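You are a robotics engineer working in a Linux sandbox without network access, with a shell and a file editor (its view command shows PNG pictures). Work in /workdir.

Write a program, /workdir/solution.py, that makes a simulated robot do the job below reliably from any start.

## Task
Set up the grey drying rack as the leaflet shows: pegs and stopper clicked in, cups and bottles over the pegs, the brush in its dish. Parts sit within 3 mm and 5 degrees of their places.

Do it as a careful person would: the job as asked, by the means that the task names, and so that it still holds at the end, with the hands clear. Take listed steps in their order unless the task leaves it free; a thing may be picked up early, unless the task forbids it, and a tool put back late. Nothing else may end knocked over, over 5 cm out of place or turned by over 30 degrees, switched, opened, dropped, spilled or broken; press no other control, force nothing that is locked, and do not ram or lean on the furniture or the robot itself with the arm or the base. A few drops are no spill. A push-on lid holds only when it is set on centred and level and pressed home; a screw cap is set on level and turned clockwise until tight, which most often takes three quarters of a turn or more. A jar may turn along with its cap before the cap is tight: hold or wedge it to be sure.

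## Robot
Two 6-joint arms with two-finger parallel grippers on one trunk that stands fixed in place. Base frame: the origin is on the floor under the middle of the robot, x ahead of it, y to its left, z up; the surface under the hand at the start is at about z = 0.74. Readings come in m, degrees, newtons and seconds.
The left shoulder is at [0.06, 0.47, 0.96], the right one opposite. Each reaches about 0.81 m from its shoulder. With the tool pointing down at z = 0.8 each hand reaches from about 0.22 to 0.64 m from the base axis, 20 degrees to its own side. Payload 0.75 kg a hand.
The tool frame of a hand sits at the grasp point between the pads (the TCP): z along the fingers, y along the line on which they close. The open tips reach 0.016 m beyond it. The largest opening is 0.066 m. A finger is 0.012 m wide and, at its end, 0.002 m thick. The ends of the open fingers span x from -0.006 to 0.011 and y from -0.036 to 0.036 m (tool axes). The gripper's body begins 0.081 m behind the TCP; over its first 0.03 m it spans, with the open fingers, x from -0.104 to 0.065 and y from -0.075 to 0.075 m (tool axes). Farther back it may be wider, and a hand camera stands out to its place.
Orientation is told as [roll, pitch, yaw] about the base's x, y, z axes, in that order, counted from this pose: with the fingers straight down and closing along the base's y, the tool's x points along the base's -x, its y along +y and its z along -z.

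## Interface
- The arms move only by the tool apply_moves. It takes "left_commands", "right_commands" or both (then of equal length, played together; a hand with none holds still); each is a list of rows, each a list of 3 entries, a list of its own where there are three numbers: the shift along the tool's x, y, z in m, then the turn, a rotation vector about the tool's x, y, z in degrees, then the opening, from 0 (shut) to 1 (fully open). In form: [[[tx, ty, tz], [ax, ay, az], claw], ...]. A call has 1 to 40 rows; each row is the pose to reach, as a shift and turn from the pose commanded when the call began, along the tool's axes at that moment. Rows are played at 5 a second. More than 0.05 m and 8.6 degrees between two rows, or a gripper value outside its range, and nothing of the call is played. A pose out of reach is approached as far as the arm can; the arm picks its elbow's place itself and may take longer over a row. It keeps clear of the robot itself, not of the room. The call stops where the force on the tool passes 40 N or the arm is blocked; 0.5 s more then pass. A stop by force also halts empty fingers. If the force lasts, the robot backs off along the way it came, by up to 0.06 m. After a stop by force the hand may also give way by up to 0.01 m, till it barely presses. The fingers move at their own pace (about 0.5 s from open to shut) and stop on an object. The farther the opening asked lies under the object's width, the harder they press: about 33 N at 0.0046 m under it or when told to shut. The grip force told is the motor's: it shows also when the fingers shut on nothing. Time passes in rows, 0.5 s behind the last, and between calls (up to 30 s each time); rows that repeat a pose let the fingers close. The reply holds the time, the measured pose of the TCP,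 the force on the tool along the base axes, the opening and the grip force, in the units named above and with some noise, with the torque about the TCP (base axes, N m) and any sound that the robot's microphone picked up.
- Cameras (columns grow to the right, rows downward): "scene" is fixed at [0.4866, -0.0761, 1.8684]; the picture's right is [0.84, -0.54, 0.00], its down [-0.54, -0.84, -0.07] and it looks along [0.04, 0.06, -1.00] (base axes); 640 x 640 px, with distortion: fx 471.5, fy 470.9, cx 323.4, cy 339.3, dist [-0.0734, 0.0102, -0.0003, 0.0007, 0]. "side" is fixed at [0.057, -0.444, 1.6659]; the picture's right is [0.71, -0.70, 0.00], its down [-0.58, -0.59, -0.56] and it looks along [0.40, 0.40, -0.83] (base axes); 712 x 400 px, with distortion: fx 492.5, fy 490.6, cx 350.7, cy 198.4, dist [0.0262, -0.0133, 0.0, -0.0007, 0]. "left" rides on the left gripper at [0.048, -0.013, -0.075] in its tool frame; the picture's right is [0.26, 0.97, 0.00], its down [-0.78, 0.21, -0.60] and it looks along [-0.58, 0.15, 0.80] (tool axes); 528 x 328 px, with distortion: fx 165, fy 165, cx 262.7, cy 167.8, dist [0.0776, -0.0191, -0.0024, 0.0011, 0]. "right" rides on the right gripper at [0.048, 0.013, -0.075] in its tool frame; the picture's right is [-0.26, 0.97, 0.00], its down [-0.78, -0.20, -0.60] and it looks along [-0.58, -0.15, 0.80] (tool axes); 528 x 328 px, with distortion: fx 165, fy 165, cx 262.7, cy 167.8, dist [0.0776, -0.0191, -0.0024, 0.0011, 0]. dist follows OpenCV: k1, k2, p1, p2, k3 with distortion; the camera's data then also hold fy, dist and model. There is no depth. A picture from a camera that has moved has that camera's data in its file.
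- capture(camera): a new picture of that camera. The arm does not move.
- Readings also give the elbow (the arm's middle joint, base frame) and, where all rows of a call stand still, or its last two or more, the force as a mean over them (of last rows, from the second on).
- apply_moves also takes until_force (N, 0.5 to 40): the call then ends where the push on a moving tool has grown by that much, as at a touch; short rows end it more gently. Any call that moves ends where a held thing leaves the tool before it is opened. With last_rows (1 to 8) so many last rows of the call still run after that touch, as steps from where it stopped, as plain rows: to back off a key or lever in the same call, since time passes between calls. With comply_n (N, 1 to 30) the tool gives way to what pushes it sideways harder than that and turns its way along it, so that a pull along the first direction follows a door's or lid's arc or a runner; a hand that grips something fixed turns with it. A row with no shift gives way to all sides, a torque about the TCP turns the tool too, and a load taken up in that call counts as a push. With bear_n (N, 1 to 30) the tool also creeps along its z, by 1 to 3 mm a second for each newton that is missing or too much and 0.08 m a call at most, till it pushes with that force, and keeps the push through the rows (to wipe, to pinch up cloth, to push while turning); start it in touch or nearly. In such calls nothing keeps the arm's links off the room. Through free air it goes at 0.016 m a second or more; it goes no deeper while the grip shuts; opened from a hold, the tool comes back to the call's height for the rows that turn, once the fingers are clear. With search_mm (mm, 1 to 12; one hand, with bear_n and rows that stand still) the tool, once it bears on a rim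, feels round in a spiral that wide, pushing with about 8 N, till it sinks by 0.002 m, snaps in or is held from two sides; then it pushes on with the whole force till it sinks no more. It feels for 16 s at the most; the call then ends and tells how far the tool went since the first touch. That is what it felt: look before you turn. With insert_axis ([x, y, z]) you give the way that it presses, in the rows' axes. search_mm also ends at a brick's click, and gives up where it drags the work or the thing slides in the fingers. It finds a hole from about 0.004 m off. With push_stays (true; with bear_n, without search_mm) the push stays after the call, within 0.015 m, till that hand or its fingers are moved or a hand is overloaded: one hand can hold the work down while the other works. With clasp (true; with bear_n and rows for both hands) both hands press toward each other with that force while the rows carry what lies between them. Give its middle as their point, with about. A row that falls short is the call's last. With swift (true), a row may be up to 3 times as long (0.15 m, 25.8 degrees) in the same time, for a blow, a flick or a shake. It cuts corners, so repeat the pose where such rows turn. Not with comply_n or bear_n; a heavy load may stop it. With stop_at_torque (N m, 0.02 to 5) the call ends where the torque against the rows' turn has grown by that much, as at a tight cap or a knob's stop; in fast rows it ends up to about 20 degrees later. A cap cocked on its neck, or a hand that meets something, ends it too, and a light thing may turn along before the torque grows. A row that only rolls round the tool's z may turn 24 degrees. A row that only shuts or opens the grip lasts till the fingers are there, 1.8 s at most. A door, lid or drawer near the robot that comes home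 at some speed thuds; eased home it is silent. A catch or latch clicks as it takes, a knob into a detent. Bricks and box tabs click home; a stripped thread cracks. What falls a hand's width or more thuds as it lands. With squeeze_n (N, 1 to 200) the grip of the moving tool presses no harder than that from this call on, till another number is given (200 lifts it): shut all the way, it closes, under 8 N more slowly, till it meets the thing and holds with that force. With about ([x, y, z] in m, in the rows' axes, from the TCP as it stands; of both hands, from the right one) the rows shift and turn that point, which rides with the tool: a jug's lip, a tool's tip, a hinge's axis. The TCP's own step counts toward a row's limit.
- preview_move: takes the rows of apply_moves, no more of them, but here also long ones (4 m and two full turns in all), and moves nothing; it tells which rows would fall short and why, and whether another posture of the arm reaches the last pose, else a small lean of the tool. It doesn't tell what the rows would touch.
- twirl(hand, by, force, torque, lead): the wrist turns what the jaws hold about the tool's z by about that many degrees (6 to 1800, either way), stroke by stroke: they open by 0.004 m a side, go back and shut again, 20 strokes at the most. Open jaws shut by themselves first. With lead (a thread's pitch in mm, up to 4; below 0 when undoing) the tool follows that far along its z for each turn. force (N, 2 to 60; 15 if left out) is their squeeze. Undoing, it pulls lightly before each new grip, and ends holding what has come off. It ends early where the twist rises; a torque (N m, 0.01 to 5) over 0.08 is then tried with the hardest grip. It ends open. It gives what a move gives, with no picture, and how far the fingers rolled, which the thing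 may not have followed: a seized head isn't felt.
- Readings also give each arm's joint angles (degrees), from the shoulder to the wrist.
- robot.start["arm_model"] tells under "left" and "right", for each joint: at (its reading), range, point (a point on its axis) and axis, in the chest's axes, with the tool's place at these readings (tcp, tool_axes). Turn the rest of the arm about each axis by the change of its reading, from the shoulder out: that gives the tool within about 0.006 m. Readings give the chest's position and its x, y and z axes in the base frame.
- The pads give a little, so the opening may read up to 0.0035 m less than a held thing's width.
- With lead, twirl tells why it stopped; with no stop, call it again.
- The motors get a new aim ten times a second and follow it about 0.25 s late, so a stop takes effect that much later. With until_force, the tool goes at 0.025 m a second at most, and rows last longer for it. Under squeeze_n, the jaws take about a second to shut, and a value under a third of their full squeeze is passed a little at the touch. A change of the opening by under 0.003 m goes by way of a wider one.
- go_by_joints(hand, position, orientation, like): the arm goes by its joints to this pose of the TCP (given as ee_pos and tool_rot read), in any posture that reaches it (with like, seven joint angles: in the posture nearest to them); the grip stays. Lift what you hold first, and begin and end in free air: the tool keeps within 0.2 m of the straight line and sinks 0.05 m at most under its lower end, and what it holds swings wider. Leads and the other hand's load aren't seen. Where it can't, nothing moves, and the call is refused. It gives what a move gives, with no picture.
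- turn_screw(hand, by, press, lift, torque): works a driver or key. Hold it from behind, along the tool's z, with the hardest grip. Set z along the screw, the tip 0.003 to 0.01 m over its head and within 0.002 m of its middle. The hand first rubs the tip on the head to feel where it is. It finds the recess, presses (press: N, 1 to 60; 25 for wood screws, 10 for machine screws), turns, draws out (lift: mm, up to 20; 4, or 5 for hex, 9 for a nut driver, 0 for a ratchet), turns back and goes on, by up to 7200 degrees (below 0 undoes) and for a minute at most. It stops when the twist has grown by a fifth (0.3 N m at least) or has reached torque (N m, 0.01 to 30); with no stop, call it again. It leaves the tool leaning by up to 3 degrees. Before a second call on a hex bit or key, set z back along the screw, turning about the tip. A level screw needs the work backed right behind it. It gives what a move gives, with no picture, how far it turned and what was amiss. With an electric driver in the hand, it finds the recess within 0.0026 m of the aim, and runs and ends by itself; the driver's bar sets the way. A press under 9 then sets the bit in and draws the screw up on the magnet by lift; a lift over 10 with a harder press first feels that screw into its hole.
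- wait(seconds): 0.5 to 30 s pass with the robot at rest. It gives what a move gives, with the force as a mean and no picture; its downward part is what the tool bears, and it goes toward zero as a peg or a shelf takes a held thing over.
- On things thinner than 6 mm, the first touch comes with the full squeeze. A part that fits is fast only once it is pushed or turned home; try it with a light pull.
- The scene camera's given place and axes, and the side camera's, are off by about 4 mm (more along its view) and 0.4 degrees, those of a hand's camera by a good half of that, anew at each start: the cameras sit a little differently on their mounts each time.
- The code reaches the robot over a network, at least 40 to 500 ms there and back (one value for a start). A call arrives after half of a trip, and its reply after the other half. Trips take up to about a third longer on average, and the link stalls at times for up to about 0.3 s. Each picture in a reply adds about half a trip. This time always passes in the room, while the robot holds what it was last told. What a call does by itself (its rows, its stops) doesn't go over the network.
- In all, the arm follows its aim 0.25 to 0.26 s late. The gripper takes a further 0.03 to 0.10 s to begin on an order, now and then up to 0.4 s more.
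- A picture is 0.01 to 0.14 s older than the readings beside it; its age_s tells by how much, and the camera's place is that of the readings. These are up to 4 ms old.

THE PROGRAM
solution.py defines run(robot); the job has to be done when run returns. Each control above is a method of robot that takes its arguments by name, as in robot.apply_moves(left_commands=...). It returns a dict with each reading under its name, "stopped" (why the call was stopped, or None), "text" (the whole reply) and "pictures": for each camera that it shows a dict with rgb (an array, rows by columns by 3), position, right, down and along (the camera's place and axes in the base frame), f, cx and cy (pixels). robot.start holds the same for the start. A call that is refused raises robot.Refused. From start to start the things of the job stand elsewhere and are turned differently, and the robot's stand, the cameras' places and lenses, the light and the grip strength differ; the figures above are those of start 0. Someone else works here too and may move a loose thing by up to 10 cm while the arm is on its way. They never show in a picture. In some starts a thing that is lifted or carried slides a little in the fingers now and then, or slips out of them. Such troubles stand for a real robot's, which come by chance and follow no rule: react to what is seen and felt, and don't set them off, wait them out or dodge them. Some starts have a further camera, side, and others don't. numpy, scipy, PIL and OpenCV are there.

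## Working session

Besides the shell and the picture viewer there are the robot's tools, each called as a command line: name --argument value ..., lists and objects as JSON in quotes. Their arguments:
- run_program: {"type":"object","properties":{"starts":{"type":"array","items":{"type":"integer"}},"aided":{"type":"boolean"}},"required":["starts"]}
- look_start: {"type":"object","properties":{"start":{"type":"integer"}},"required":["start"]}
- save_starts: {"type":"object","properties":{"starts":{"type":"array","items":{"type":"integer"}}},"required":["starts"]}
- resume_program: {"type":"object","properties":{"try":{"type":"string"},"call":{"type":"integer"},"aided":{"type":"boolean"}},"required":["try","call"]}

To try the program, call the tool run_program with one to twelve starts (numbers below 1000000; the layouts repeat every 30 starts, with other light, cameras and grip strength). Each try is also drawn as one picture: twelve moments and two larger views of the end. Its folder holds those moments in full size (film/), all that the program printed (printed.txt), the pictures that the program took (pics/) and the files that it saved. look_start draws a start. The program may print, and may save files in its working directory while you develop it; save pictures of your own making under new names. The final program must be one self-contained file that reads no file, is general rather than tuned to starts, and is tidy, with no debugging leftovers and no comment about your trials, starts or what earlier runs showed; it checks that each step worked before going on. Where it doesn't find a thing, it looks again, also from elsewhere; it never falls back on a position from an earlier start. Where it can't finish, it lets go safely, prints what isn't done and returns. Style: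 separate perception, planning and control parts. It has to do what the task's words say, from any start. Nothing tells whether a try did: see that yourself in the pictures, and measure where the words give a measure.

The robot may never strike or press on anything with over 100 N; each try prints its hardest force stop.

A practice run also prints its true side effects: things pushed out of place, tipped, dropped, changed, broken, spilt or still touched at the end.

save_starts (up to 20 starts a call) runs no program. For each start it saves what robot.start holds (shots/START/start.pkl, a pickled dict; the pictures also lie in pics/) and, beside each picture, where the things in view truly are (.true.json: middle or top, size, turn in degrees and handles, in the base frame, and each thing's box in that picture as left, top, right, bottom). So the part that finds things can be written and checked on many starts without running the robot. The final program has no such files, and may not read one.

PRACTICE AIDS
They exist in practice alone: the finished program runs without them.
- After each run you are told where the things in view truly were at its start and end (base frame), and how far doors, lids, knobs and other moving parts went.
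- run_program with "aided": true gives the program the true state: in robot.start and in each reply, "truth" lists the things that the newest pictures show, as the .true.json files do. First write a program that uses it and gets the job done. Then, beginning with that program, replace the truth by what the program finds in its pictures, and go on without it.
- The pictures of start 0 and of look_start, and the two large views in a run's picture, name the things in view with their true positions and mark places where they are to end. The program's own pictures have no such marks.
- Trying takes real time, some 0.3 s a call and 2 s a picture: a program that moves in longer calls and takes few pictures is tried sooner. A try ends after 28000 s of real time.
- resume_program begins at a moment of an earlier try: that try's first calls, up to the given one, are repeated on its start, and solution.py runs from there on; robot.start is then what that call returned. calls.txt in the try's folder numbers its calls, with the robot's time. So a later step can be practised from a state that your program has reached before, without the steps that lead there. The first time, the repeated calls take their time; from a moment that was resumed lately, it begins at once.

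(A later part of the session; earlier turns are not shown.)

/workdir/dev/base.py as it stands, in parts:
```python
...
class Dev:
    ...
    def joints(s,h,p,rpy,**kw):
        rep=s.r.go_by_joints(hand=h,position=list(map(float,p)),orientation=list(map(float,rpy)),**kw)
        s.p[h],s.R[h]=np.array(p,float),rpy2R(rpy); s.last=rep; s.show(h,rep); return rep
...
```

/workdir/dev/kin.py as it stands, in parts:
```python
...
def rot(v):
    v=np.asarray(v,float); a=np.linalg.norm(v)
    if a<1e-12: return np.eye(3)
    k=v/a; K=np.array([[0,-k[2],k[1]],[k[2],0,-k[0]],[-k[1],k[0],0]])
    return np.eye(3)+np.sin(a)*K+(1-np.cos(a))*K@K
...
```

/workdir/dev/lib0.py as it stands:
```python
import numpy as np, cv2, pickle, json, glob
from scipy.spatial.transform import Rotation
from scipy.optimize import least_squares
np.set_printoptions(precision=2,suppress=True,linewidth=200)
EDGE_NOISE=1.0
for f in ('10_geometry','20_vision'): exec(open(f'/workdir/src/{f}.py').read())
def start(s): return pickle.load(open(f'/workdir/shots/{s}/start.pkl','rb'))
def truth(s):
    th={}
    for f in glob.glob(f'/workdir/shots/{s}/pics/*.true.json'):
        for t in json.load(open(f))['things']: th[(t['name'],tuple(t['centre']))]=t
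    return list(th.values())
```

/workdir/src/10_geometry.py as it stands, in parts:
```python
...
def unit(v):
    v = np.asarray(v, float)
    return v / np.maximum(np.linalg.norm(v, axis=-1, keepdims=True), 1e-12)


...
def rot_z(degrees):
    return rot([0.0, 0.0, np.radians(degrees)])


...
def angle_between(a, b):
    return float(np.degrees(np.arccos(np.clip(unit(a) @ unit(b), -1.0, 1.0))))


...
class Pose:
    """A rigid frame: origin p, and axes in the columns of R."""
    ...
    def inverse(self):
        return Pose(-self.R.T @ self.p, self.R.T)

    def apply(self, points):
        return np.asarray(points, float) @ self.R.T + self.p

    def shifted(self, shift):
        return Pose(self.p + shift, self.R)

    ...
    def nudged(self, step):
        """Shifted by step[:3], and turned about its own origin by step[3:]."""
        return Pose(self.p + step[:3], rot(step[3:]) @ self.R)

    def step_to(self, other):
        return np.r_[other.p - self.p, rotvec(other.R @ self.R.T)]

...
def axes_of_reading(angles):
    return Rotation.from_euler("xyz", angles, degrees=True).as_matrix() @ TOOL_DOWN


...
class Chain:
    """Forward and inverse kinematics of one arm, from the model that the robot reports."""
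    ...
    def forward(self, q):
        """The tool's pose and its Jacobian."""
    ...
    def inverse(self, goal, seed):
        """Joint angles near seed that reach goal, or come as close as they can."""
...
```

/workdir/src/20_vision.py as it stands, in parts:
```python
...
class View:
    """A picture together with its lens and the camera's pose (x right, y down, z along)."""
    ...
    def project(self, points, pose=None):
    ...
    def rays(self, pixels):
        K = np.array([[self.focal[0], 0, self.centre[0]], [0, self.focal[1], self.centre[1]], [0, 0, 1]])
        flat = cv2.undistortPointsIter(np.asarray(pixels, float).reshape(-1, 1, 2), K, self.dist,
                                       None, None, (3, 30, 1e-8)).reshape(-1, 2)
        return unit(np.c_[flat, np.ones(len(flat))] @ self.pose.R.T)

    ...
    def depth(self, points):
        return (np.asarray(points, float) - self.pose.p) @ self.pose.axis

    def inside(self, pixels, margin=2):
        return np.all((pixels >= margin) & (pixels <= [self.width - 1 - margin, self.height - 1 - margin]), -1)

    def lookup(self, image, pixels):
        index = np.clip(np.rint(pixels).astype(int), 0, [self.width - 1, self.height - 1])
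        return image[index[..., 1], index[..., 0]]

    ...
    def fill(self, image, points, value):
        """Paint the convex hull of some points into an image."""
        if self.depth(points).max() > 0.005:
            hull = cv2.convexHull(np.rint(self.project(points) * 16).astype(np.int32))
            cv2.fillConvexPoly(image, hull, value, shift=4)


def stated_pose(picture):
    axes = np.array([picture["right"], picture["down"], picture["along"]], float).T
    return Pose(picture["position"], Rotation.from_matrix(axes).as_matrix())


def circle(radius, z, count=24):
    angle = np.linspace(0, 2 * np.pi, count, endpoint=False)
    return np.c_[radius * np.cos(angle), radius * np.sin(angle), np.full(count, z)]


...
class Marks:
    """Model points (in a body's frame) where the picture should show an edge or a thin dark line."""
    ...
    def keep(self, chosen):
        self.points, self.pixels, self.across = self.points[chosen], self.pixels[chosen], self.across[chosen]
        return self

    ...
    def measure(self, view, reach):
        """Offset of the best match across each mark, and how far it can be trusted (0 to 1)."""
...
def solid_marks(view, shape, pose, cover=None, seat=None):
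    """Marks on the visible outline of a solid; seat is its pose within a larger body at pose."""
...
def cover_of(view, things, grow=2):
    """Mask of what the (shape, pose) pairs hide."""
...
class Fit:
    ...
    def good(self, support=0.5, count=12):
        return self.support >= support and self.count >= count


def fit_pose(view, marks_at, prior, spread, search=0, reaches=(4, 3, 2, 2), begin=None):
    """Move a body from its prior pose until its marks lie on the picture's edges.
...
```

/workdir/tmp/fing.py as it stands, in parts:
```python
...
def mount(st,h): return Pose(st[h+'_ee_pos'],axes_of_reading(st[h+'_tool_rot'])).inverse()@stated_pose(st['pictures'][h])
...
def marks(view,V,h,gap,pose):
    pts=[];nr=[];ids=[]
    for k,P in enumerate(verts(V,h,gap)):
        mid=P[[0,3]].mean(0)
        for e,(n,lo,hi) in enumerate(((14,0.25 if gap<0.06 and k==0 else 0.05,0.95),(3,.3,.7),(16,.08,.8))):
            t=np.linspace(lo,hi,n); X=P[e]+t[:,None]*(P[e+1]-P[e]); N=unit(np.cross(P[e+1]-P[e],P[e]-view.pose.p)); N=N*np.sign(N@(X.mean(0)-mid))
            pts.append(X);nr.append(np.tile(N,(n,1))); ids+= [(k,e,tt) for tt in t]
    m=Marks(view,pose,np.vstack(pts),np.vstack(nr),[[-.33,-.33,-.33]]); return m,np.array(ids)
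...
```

```bash
cd /workdir; cat > src/05_model.py <<'E'
# ----------------------------------------------------------------------------
# What the things look like (metres)
# ----------------------------------------------------------------------------

TABLE_Z = 0.74
TRAY_Z = 0.744
EDGE_NOISE = 1.0            # pixels, per mark

BRIGHT = (0.33, 0.34, 0.33)
DARK = (-0.33, -0.34, -0.33)
WHITE = [(0.0, 0.3, 0.7)]


class Shape:
    """A turned solid: (radius, height) pairs in mm from the foot up, and colour mixes in which it stands out."""

    def __init__(self, name, profile, contrast):
        self.name, self.contrast = name, contrast
        self.profile = np.array(profile, float) / 1000
        self.radius, self.height = self.profile.max(0)

    def radius_at(self, z):
        return float(np.interp(z, self.profile[:, 1], self.profile[:, 0]))


CUP = [(28, 0), (26.5, 54), (24, 57)]
BOTTLE = [(20, 0), (20, 20), (28.5, 30), (28.5, 138), (26, 141)]
SHORT_PEG = Shape("short peg", [(21, 0), (21, 2), (17, 8), (9, 9), (9, 39), (6, 44)], WHITE)
TALL_PEG = Shape("tall peg", [(16, 0), (16, 2), (13, 8), (8, 9), (8, 86), (5, 90)], [(-0.4, 1, -0.6)])
STOPPER = Shape("stopper", [(8, 0), (10, 3), (10, 10), (14, 10.1), (14, 17), (12.5, 19)], [(1, -0.7, -0.3)])
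DISH = Shape("dish", [(27, 0), (29, 3), (29, 24)], WHITE)
BRUSH = Shape("brush", [(20, 0), (22, 22), (23, 22.1), (23, 30), (18, 35), (11, 37), (11, 44), (17, 52), (17, 61), (13, 66)],
              [(0.3, 1, -0.6), DARK])
ORANGE_CUP = Shape("orange cup", CUP, [(1, -0.3, -0.7), (0.7, 0, 0)])
YELLOW_CUP = Shape("yellow cup", CUP, [(0.3, 0.7, -1), (0.3, 0.4, 0)])
BLUE_CUP = Shape("blue cup", CUP, [(-1, 0, 1), (0, 0, 0.7)])
PINK_BOTTLE = Shape("pink bottle", BOTTLE, [(1, -1, 0), (0.5, 0, 0)])
PURPLE_BOTTLE = Shape("purple bottle", BOTTLE, [(0, -1, 1), (0, 0, 0.5)])

# The rack's frame lies in the middle of its ribbed floor, x away from the robot and y to its left.
RACK_FLOOR = 0.017
RACK_HALF = np.array([0.127, 0.165])
RACK_RIM = 0.004
RIB_PITCH = 0.0125
STUD = Shape("stud", [(5, 0), (5, 7), (3.5, 9)], [BRIGHT])
DRAIN = Shape("drain", [(16, 0), (16, 3)], [BRIGHT])
STUDS = np.array([[-0.0845, 0.122], [-0.0845, 0.0395], [-0.0845, -0.043],
                  [-0.002, 0.122], [-0.002, 0.0395], [-0.002, -0.043], [0.082, 0.1165], [0.082, 0.016]])
DRAIN_AT = np.array([-0.061, -0.1215])
RING_AT = np.array([0.074, -0.115])

# A finger in the tool's frame, y counted outwards from its pad: knee, tip (two corners) and root.
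FINGER_EDGE = np.array([[17.2, 23.5, -31.0], [8.6, 0.1, 16.0], [-2.0, 0.2, 16.2], [-22.0, 5.6, -40.0]]) / 1000
FINGER_HULLS = [np.array(corners) / 1000 for corners in (
    [[8.6, 0, 16], [-2, 0, 16], [19, 27, -38], [20, 0, -40], [-22, 5, -40], [-20, 27, -40], [-28, 5, -62], [20, 0, -62]],
    [[x, y, z] for y in (1, 24) for x, z in ((17, -38), (25, -44), (28.5, -51), (27, -60), (5, -75), (-25, -60))])]
E
cat > src/25_calib.py <<'E'
class Calibration:
    """Where an arm's tool and camera truly are, given what its motors read.

    The unknowns are the joints' zeros, their give under the arm's weight, the place of the
    base and the turn of the camera on its mount. Each sighting of a known body refines them."""

    SPREAD = np.r_[np.radians([1.5, 1.0, 1.0, 2.5, 2.5, 2.5]), 0.02, 0.04, 0.1, 0.1,
                   0.010, 0.010, 0.002, np.radians([0.3, 0.3, 0.3])]
    PLAY = np.r_[0.0006, 0.0006, 0.0006, np.radians([0.15, 0.15, 0.15])]

    def __init__(self, chain, mount):
        self.chain, self.stated_mount, self.mount = chain, mount, mount
        self.values = np.zeros(len(self.SPREAD))
        self.sightings = []

    def _load(self, q):
        tool, J = self.chain.forward(q)
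        return J.T @ np.r_[-UP, np.cross(-0.1 * tool.axis, -UP)]

    def _solve(self, q, load):
        """True tool pose, true camera pose, and the Jacobian of the joints."""
        give = np.r_[0, self.values[6:10], 0] * load
        tool, J = self.chain.forward(q + self.values[:6] + give)
        tool = tool.shifted(self.values[10:13])
        return tool, (tool @ self.mount) @ Pose(R=rot(self.values[13:])), J

    def tool(self, q):
        return self._solve(q, self._load(q))[0]

    def camera(self, q):
        return self._solve(q, self._load(q))[1]

    def joints_for(self, goal, seed):
        """The readings at which the tool is truly at goal."""
        q = self.chain.inverse(goal.shifted(-self.values[10:13]), seed) - self.values[:6]
        return q - np.r_[0, self.values[6:10], 0] * self._load(q)

    def learn(self, q, camera, fit, truth, doubt):
        """Take in a fit, made from the given camera pose, of a body that is within doubt of truth."""
        blur = np.diag(np.asarray(doubt, float) ** 2)
        lever = fit.pose.p - camera.p
        carry = np.block([[np.eye(3), np.cross(lever, np.eye(3))], [np.zeros((3, 3)), np.eye(3)]])
        blur += carry @ np.diag(self.PLAY ** 2) @ carry.T
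        weight = fit.information @ np.linalg.inv(np.eye(6) + blur @ fit.information)
        self.sightings.append((q, self._load(q), camera.inverse() @ fit.pose, truth, weight))
        for _ in range(2):
            normal = np.diag(self.SPREAD ** -2.0)
            pull = -normal @ self.values
            for q, load, seen, truth, weight in self.sightings:
                tool, camera, J = self._solve(q, load)
                body = camera @ seen
                J = np.vstack([J[:3] + np.cross(J[3:].T, body.p - tool.p).T, J[3:]])
                turn = np.vstack([np.cross(camera.R.T, body.p - camera.p).T, camera.R])
                A = np.c_[J, (J * load)[:, 1:5], np.eye(6)[:, :3], turn]
                miss = body.step_to(truth)
                damping = 1 / (1 + (miss @ weight @ miss / 40) ** 2) if len(self.sightings) > 3 else 1.0
                normal += damping * A.T @ weight @ A
                pull += damping * A.T @ weight @ miss
            self.values += np.linalg.solve(normal, pull)
E
cat > src/22_things.py <<'E'
def finger_sides(gap):
    return [(np.array([1, sign, 1]), np.array([0, sign * gap / 2, 0])) for sign in (-1, 1)]


def blind_fingers(view, tool, gap):
    """Mark the part of a hand's picture that its own fingers hide."""
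    for flip, shift in finger_sides(gap):
        for hull in FINGER_HULLS:
            view.fill(view.blind, tool.apply(hull * flip + shift), 1)
    view.blind = cv2.dilate(view.blind, np.ones((5, 5), np.uint8))


def finger_marks(view, pose, gap):
    """Marks on the straight edges of the wide open fingers."""
    points, normals = [], []
    eye = pose.inverse().apply(view.pose.p)
    for flip, shift in finger_sides(gap):
        corners = FINGER_EDGE * flip + shift
        for a, b, share in zip(corners, corners[1:], (np.linspace(0.1, 0.95, 20), np.linspace(0.3, 0.7, 3),
                                                      np.linspace(0.08, 0.8, 20))):
            normal = unit(np.cross(b - a, a - eye))
            normal *= np.sign(normal @ ((a + b) - (corners[0] + corners[3])))
            points.append(a + share[:, None] * (b - a))
            normals.append(np.tile(normal, (len(share), 1)))
    return [Marks(view, pose, np.vstack(points), np.vstack(normals), [DARK])]


def on_rack(xy, z=0.0):
    return Pose([xy[0], xy[1], z])


def rack_marks(view, pose, fixed, cover=None, ribs=True):
    """Marks of the rack; fixed lists the (shape, pose on the rack) of all that stands on it."""
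    placed = sorted(((shape, pose @ seat, seat) for shape, seat in fixed),
                    key=lambda item: np.linalg.norm((item[1].p - view.pose.p)[:2]))
    cover = np.zeros_like(view.blind) if cover is None else cover.copy()
    groups = []
    for shape, place, seat in placed:
        if view.depth(place.p) > 0.03 and view.inside(view.project(place.p), -40):
            groups.append(solid_marks(view, shape, pose, cover, seat))
            cover |= cover_of(view, [(shape, place)])
    eye = pose.inverse().apply(view.pose.p)
    points, normals = [], []
    for across in (0, 1):
        for sign in (-1, 1):
            run = np.arange(-RACK_HALF[1 - across] + 0.015, RACK_HALF[1 - across] - 0.014, 0.008)
            side = np.zeros((len(run), 3))
            side[:, across], side[:, 1 - across] = sign * RACK_HALF[across], run
            side[:, 2] = -RACK_FLOOR if sign * eye[across] > RACK_HALF[across] else RACK_RIM
            points.append(side)
            normals.append(np.tile(sign * np.eye(3)[across], (len(run), 1)))
    lines = [Marks(view, pose, np.vstack(points), np.vstack(normals), [(-0.6, -0.4, 0.3)], weight=0.3)]
    if ribs:
        x, y = np.meshgrid(np.linspace(-0.105, 0.105, 22), RIB_PITCH * np.arange(-12, 13))
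        points = np.c_[x.ravel(), y.ravel(), np.zeros(x.size)]
        points = points[np.linalg.norm(points[:, :2] - RING_AT, axis=1) > 0.04]
        world = pose.apply(points)
        gap = np.linalg.norm(view.project(world + RIB_PITCH * pose.R[:, 1]) - view.project(world), axis=1)
        points = points[gap > 7]
        lines.append(Marks(view, pose, points, np.tile([0.0, 1.0, 0.0], (len(points), 1)), [BRIGHT], line=True))
    return groups + [marks.keep(view.lookup(cover, marks.pixels) == 0) for marks in lines]


def bright_spots(view, largest):
    """Pixels of small bright things, up to largest pixels across, on a dark ground."""
    grey = cv2.GaussianBlur(view.rgb.min(2), (0, 0), 0.8)
    ground = cv2.morphologyEx(grey, cv2.MORPH_OPEN, np.ones((largest, largest), np.uint8))
    mask = (grey > 1.35 * ground + 12) & (view.blind == 0)
    count, _, stats, centres = cv2.connectedComponentsWithStats(mask.astype(np.uint8))
    w, h, area = stats[1:, 2], stats[1:, 3], stats[1:, 4]
    return centres[1:][(area >= 4) & (area > 0.5 * w * h) & (np.maximum(w, h) < 2.3 * np.minimum(w, h))]


def aim_at_studs(view, studs):
    """The turn of a roughly known camera that lays the given studs on bright spots; None if none does."""
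    spots = bright_spots(view, 25)
    if len(spots) < 4:
        return None
    seen, wanted = view.rays(spots), unit(studs - view.pose.p)
    pairs = np.argwhere(wanted @ seen.T > np.cos(np.radians(12)))
    best, best_score = None, 3.5
    for index, (i, a) in enumerate(pairs):
        for j, b in pairs[:index]:
            if i != j and a != b and abs(angle_between(wanted[i], wanted[j]) - angle_between(seen[a], seen[b])) < 2.5:
                turn = Rotation.align_vectors(wanted[[i, j]], seen[[a, b]])[0]
                miss = np.linalg.norm(wanted[:, None] - turn.apply(seen), axis=2)
                score = np.exp(-(miss.min(1) / 0.035) ** 2).sum() - (turn.magnitude() / 0.2) ** 2
                if score > best_score:
                    near = miss.min(1) < 0.06
                    best, best_score = (studs[near], spots[miss.argmin(1)[near]]), score
    if best is None:
        return None
    spread = np.r_[0.02, 0.02, 0.01, 0.1, 0.1, 0.1]
    step = least_squares(lambda s: np.r_[(view.project(best[0], view.pose.nudged(s * spread)) - best[1]).ravel(), s],
                         np.zeros(6), loss="soft_l1").x
    return view.pose.nudged(step * spread)
E
sed -i "s/for f in ('10_geometry','20_vision')/for f in ('05_model','10_geometry','20_vision','22_things','25_calib')/" dev/lib0.py
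cat >> dev/lib0.py <<'E'
def draw(view,groups,sc=3,box=None,gamma=0.7,dots=None):
    im=(255*np.clip(view.rgb/255,0,1)**gamma).astype(np.uint8)[...,::-1]
    im=cv2.resize(im,None,fx=sc,fy=sc,interpolation=cv2.INTER_CUBIC)
    cs,_=cv2.findContours(cv2.resize(view.blind,None,fx=sc,fy=sc,interpolation=cv2.INTER_NEAREST),cv2.RETR_LIST,cv2.CHAIN_APPROX_SIMPLE); cv2.drawContours(im,cs,-1,(255,0,255),1)
    for m in groups:
        if not len(m): continue
        o,t=m.measure(view,2)
        for p,oo,tt in zip(m.pixels,o,t):
            cv2.circle(im,tuple(np.rint((p+0.5)*sc-0.5).astype(int)),1,(0,255,0) if abs(oo)<0.7 and tt>0.15 else (0,0,255),-1)
    if box is not None: im=im[max(0,int(box[1]*sc)):int(box[3]*sc),max(0,int(box[0]*sc)):int(box[2]*sc)]
    return im
def tile(ims,cols):
    H=max(i.shape[0] for i in ims);W=max(i.shape[1] for i in ims)
    ims=[cv2.copyMakeBorder(i,0,H-i.shape[0],0,W-i.shape[1],cv2.BORDER_CONSTANT) for i in ims]
    while len(ims)%cols: ims.append(np.zeros_like(ims[0]))
    return np.vstack([np.hstack(ims[i:i+cols]) for i in range(0,len(ims),cols)])
E
cat > tmp/cal2.py <<'E'
exec(open('dev/lib0.py').read())
import sys,time
V,OFF=pickle.load(open('tmp/fing.pkl','rb'))
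out=[];ims=[]
for run,s in (('006',2),('006',8),('004',0),('004',1),('004',2)):
  st=start(s); log=pickle.load(open(f'runs/{run}_start{s}/log.pkl','rb')); t=[t for t in truth(s) if 'rack' in t['name']][0]
  rack=Pose([t['centre'][0],t['centre'][1],TABLE_Z+RACK_FLOOR],rot_z(t['yaw']+90))
  fixed=[(STUD,on_rack(x)) for x in STUDS]+[(DRAIN,on_rack(DRAIN_AT))]
  for k,h in enumerate(('left','right')):
    ch=Chain(st,h); M=Pose(st[h+'_ee_pos'],axes_of_reading(st[h+'_tool_rot'])).inverse()@stated_pose(st['pictures'][h])
    cal=Calibration(ch,M); cal.mount=M.shifted(-OFF[2*s+k]); P=[]
    for n,c,p,rep in log:
        if c!=h: continue
        T=stated_pose(p)@M.inverse(); 
        q=ch.inverse(T,np.radians(rep[h+'_joint angles'])[ch.MOVING]); P.append((n,p,q,rep[h+'_finger_gap']))
        if not(n=='cal' or isinstance(n,int)): continue
        v=View(p,cal.camera(q)); blind_fingers(v,cal.tool(q),rep[h+'_finger_gap'])
        if len(cal.sightings)<3:
            cam=aim_at_studs(v,rack.apply(np.c_[STUDS,np.full(8,.005)]))
            if cam is None: print('no aim'); continue
            v.pose=cam
        t0=time.time()
        f=fit_pose(v,lambda P:rack_marks(v,P,fixed,ribs=False),rack,[.005]*3+[.02]*3,search=6,reaches=(4,3))
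        f=fit_pose(v,lambda P:rack_marks(v,P,fixed),rack,[.005]*3+[.02]*3,begin=f.pose,reaches=(3,2,2))
        if f.good(): cal.learn(q,v.pose,f,rack,np.zeros(6))
        if run=='006' and s==8 and h=='left' and len(cal.sightings) in(1,5): ims.append(draw(v,rack_marks(v,f.pose,fixed)))
    R=np.array([(lambda b:np.r_[(cal.camera(q)@seen@rack.inverse()).apply(cal.tool(q).p)-cal.tool(q).p,rack.step_to(b)[3:]])(cal.camera(q)@seen) for q,l,seen,tr,w in cal.sightings])
    print(run,s,h,len(R),'sup %.2f n %d t %.2f'%(f.support,f.count,time.time()-t0),'res',R.std(0)*[1e3,1e3,1e3,57,57,57],'mean',R.mean(0)[:3]*1e3,'val',np.degrees(cal.values[:6]),cal.values[6:10]/cal.SPREAD[6:10],cal.values[10:13]*1e3,np.degrees(cal.values[13:]))
    out+=[(run,s,h,n,p,cal.camera(q),cal.tool(q),gap,rack,q) for n,p,q,gap in P]
pickle.dump([o[:5]+((o[5].p,o[5].R),(o[6].p,o[6].R),o[7],(o[8].p,o[8].R),o[9]) for o in out],open('tmp/cal2.pkl','wb'))
cv2.imwrite('tmp/a.jpg',tile(ims,1))
E
time python3 tmp/cal2.py
```

```text
006 2 left 5 sup 0.26 n 126 t 0.08 res [0.62 0.71 1.07 0.28 0.19 0.29] mean [-0.03 -0.26  0.33] val [ 0.29  0.1  -0.46  1.5  -3.01 -0.58] [ 0.03 -0.27  0.73  0.34] [-9.43  8.53  0.93] [0.08 0.33 0.14]
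006 2 right 6 sup 0.41 n 145 t 0.08 res [0.52 0.3  0.31 0.06 0.12 0.05] mean [-0.08  0.03 -0.05] val [-0.18  0.16 -0.32  1.25  0.49  1.81] [-0.14 -0.16  0.01  0.13] [-0.11 -0.78  1.  ] [ 0.16 -0.06  0.06]
006 8 left 5 sup 0.31 n 153 t 0.09 res [0.84 0.64 0.17 0.32 0.14 0.09] mean [-0.05  0.16 -0.25] val [-0.64  0.28  0.21  2.86  0.47  0.57] [-0.72  0.05  0.26  0.43] [3.45 4.92 2.39] [-0.22  0.37  0.1 ]
006 8 right 7 sup 0.34 n 130 t 0.08 res [0.8  0.63 1.66 0.25 0.22 0.1 ] mean [-0.06 -0.05  0.22] val [ 0.44  0.31  0.34 -2.88  0.13  2.38] [-0.31 -0.17  0.13 -0.1 ] [-3.55  5.17  1.93] [-0.14 -0.28 -0.18]
004 0 left 35 sup 0.85 n 275 t 0.12 res [0.61 0.67 0.55 0.27 0.25 0.1 ] mean [0.12 0.16 0.1 ] val [-0.47  0.17 -0.16  1.87 -0.99  2.02] [-0.16  0.24 -0.87  0.72] [-5.15  2.95  1.68] [-0.05  0.26  0.2 ]
no aim
004 0 right 36 sup 0.68 n 234 t 0.13 res [1.41 1.27 2.07 0.6  0.44 0.19] mean [ 0.34  0.21 -0.75] val [-0.52 -0.06  0.01  1.27  0.27  2.  ] [ 0.42 -0.64 -1.62  0.11] [-4.02 -1.71  1.69] [ 0.04  0.07 -0.2 ]
004 1 left 36 sup 0.86 n 250 t 0.14 res [0.94 0.38 0.35 0.06 0.12 0.06] mean [0.11 0.02 0.02] val [ 0.1  -0.1   0.26 -1.17 -0.05 -0.  ] [ 0.13  0.   -0.24  0.69] [-2.7  -2.23  0.66] [-0.28  0.34  0.23]
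004 1 right 33 sup 0.74 n 250 t 0.13 res [1.17 0.67 0.85 0.16 0.18 0.2 ] mean [ 0.28 -0.19 -0.21] val [ 1.39  0.9  -1.01 -3.15 -1.56 -0.61] [-0.63  0.39 -0.79  0.12] [-6.12 -0.88  1.86] [ 0.11 -0.19 -0.34]
004 2 left 35 sup 0.74 n 234 t 0.13 res [0.77 0.62 0.88 0.18 0.24 0.1 ] mean [0.07 0.13 0.08] val [ 0.04  0.53 -1.02  1.59 -2.82 -0.85] [-0.39  0.29  0.54  0.79] [-10.48   6.97   1.17] [ 0.02  0.08 -0.15]
no aim
004 2 right 36 sup 0.76 n 289 t 0.12 res [0.81 0.61 0.55 0.19 0.16 0.11] mean [ 0.13 -0.03 -0.04] val [-0.65  0.37 -0.89  1.33  0.44  1.43] [-0.24  0.37 -0.51 -0.44] [-4.82  1.48  1.32] [ 0.3  -0.02  0.05]
real	0m23.714s
user	0m22.620s
sys	0m0.812s
```

View /workdir/tmp/a.jpg

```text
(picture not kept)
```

```bash
cd /workdir; ls . src dev tmp runs; wc -l src/*.py dev/*.py; cat src/05_model.py src/10_geometry.py
```

```text
.:
dev
pics
runs
shots
solution.py
src
start0
tmp

dev:
base.py
cam.py
e1.py
e2.py
e3.py
e4.py
kin.py
lib0.py
mont.py

runs:
003_start0
004_start0
004_start1
004_start2
005_start1
006_start2
006_start8

src:
05_model.py
10_geometry.py
20_vision.py
22_things.py
25_calib.py

tmp:
a.jpg
a.png
a.py
b.jpg
cal.py
cal2.pkl
cal2.py
fing.pkl
fing.py
fr.py
m0.jpg
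m12.jpg
m24.jpg
mont.py
pnp.pkl
pnp.py
tr.py
   56 src/05_model.py
  148 src/10_geometry.py
  248 src/20_vision.py
   96 src/22_things.py
   59 src/25_calib.py
   36 dev/base.py
   32 dev/cam.py
   20 dev/e1.py
   30 dev/e2.py
   23 dev/e3.py
   47 dev/e4.py
   38 dev/kin.py
   28 dev/lib0.py
   13 dev/mont.py
  874 total
# ----------------------------------------------------------------------------
# What the things look like (metres)
# ----------------------------------------------------------------------------

TABLE_Z = 0.74
TRAY_Z = 0.744
EDGE_NOISE = 1.0            # pixels, per mark

BRIGHT = (0.33, 0.34, 0.33)
DARK = (-0.33, -0.34, -0.33)
WHITE = [(0.0, 0.3, 0.7)]


class Shape:
    """A turned solid: (radius, height) pairs in mm from the foot up, and colour mixes in which it stands out."""

    def __init__(self, name, profile, contrast):
        self.name, self.contrast = name, contrast
        self.profile = np.array(profile, float) / 1000
        self.radius, self.height = self.profile.max(0)

    def radius_at(self, z):
        return float(np.interp(z, self.profile[:, 1], self.profile[:, 0]))


CUP = [(28, 0), (26.5, 54), (24, 57)]
BOTTLE = [(20, 0), (20, 20), (28.5, 30), (28.5, 138), (26, 141)]
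SHORT_PEG = Shape("short peg", [(21, 0), (21, 2), (17, 8), (9, 9), (9, 39), (6, 44)], WHITE)
TALL_PEG = Shape("tall peg", [(16, 0), (16, 2), (13, 8), (8, 9), (8, 86), (5, 90)], [(-0.4, 1, -0.6)])
STOPPER = Shape("stopper", [(8, 0), (10, 3), (10, 10), (14, 10.1), (14, 17), (12.5, 19)], [(1, -0.7, -0.3)])
DISH = Shape("dish", [(27, 0), (29, 3), (29, 24)], WHITE)
BRUSH = Shape("brush", [(20, 0), (22, 22), (23, 22.1), (23, 30), (18, 35), (11, 37), (11, 44), (17, 52), (17, 61), (13, 66)],
              [(0.3, 1, -0.6), DARK])
ORANGE_CUP = Shape("orange cup", CUP, [(1, -0.3, -0.7), (0.7, 0, 0)])
YELLOW_CUP = Shape("yellow cup", CUP, [(0.3, 0.7, -1), (0.3, 0.4, 0)])
BLUE_CUP = Shape("blue cup", CUP, [(-1, 0, 1), (0, 0, 0.7)])
PINK_BOTTLE = Shape("pink bottle", BOTTLE, [(1, -1, 0), (0.5, 0, 0)])
PURPLE_BOTTLE = Shape("purple bottle", BOTTLE, [(0, -1, 1), (0, 0, 0.5)])

# The rack's frame lies in the middle of its ribbed floor, x away from the robot and y to its left.
RACK_FLOOR = 0.017
RACK_HALF = np.array([0.127, 0.165])
RACK_RIM = 0.004
RIB_PITCH = 0.0125
STUD = Shape("stud", [(5, 0), (5, 7), (3.5, 9)], [BRIGHT])
DRAIN = Shape("drain", [(16, 0), (16, 3)], [BRIGHT])
STUDS = np.array([[-0.0845, 0.122], [-0.0845, 0.0395], [-0.0845, -0.043],
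                  [-0.002, 0.122], [-0.002, 0.0395], [-0.002, -0.043], [0.082, 0.1165], [0.082, 0.016]])
DRAIN_AT = np.array([-0.061, -0.1215])
RING_AT = np.array([0.074, -0.115])

# A finger in the tool's frame, y counted outwards from its pad: knee, tip (two corners) and root.
FINGER_EDGE = np.array([[17.2, 23.5, -31.0], [8.6, 0.1, 16.0], [-2.0, 0.2, 16.2], [-22.0, 5.6, -40.0]]) / 1000
FINGER_HULLS = [np.array(corners) / 1000 for corners in (
    [[8.6, 0, 16], [-2, 0, 16], [19, 27, -38], [20, 0, -40], [-22, 5, -40], [-20, 27, -40], [-28, 5, -62], [20, 0, -62]],
    [[x, y, z] for y in (1, 24) for x, z in ((17, -38), (25, -44), (28.5, -51), (27, -60), (5, -75), (-25, -60))])]
# ----------------------------------------------------------------------------
# Geometry
# ----------------------------------------------------------------------------

UP = np.array([0.0, 0.0, 1.0])
TOOL_DOWN = np.diag([-1.0, 1.0, -1.0])


def unit(v):
    v = np.asarray(v, float)
    return v / np.maximum(np.linalg.norm(v, axis=-1, keepdims=True), 1e-12)


def rot(vector):
    """Rotation matrix of a rotation vector (radians)."""
    return cv2.Rodrigues(np.asarray(vector, float))[0]


def rotvec(matrix):
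    return Rotation.from_matrix(matrix).as_rotvec()


def rot_z(degrees):
    return rot([0.0, 0.0, np.radians(degrees)])


def rot_between(a, b):
    """The smallest rotation that turns unit vector a into unit vector b."""
    axis = np.cross(a, b)
    size = np.linalg.norm(axis)
    if size < 1e-9:
        return np.eye(3) if a @ b > 0 else rot(np.pi * unit(np.cross(a, [0.6, 0.7, 0.4])))
    return rot(axis / size * np.arctan2(size, a @ b))


def angle_between(a, b):
    return float(np.degrees(np.arccos(np.clip(unit(a) @ unit(b), -1.0, 1.0))))


def heading(v):
    return float(np.degrees(np.arctan2(v[1], v[0])))


def wrap(degrees):
    return (degrees + 180.0) % 360.0 - 180.0


class Pose:
    """A rigid frame: origin p, and axes in the columns of R."""

    def __init__(self, p=(0.0, 0.0, 0.0), R=None):
        self.p = np.array(p, float)
        self.R = np.eye(3) if R is None else np.array(R, float)

    def __matmul__(self, other):
        return Pose(self.p + self.R @ other.p, self.R @ other.R)

    def inverse(self):
        return Pose(-self.R.T @ self.p, self.R.T)

    def apply(self, points):
        return np.asarray(points, float) @ self.R.T + self.p

    def shifted(self, shift):
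        return Pose(self.p + shift, self.R)

    def raised(self, height):
        return Pose(self.p + height * UP, self.R)

    def nudged(self, step):
        """Shifted by step[:3], and turned about its own origin by step[3:]."""
        return Pose(self.p + step[:3], rot(step[3:]) @ self.R)

    def step_to(self, other):
        return np.r_[other.p - self.p, rotvec(other.R @ self.R.T)]

    @property
    def axis(self):
        return self.R[:, 2]

    @property
    def lean(self):
        return angle_between(self.axis, UP)

    @property
    def yaw(self):
        return heading(self.R[:, 0])


def tool_axes(azimuth, tilt):
    """Tool pointing down, then leaning out by tilt towards azimuth; its jaws close level."""
    return rot_z(azimuth) @ rot([0.0, -np.radians(tilt), 0.0]) @ TOOL_DOWN


def axes_of_reading(angles):
    return Rotation.from_euler("xyz", angles, degrees=True).as_matrix() @ TOOL_DOWN


def reading_of_axes(R):
    return Rotation.from_matrix(R @ TOOL_DOWN).as_euler("xyz", degrees=True)


class Chain:
    """Forward and inverse kinematics of one arm, from the model that the robot reports."""

    MOVING = [0, 1, 3, 4, 5, 6]

    def __init__(self, start, side):
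        model = start["arm_model"][side]
        chest = Pose(start["chest position"], np.array(start["chest axes"]).T)
        self.rest = np.radians(model["at"])[self.MOVING]
        self.limits = np.radians(model["range"])[self.MOVING]
        self.points = chest.apply(model["point"])[self.MOVING]
        self.axes = unit(np.array(model["axis"])[self.MOVING] @ chest.R.T)
        axes = Rotation.from_matrix(np.array(model["tool_axes"]).T).as_matrix()
        self.tool = chest @ Pose(model["tcp"], axes)
        self.shoulder = self.points[1]
        self.hand_length = np.linalg.norm(self.tool.p - self.points[4])

    def forward(self, q):
        """The tool's pose and its Jacobian."""
        R, t = np.eye(3), np.zeros(3)
        axes, points = [], []
        for axis, point, turn in zip(self.axes, self.points, q - self.rest):
            axes.append(R @ axis)
            points.append(R @ point + t)
            r = rot(axis * turn)
            t = t + R @ (point - r @ point)
            R = R @ r
        pose = Pose(t, R) @ self.tool
        axes = np.array(axes)
        return pose, np.vstack([np.cross(axes, pose.p - np.array(points)).T, axes.T])

    def inverse(self, goal, seed):
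        """Joint angles near seed that reach goal, or come as close as they can."""
        q = np.array(seed, float)
        for _ in range(40):
            pose, J = self.forward(q)
            error = pose.step_to(goal)
            if np.abs(error).max() < 1e-6:
                break
            step = np.linalg.solve(J.T @ J + 1e-6 * np.eye(6), J.T @ error)
            q += step * min(1.0, 0.3 / max(np.abs(step).max(), 1e-9))
        return q

    def stretch(self, pose):
        """Distance from the shoulder to the wrist."""
        return np.linalg.norm(pose.p - self.hand_length * pose.axis - self.shoulder)
```

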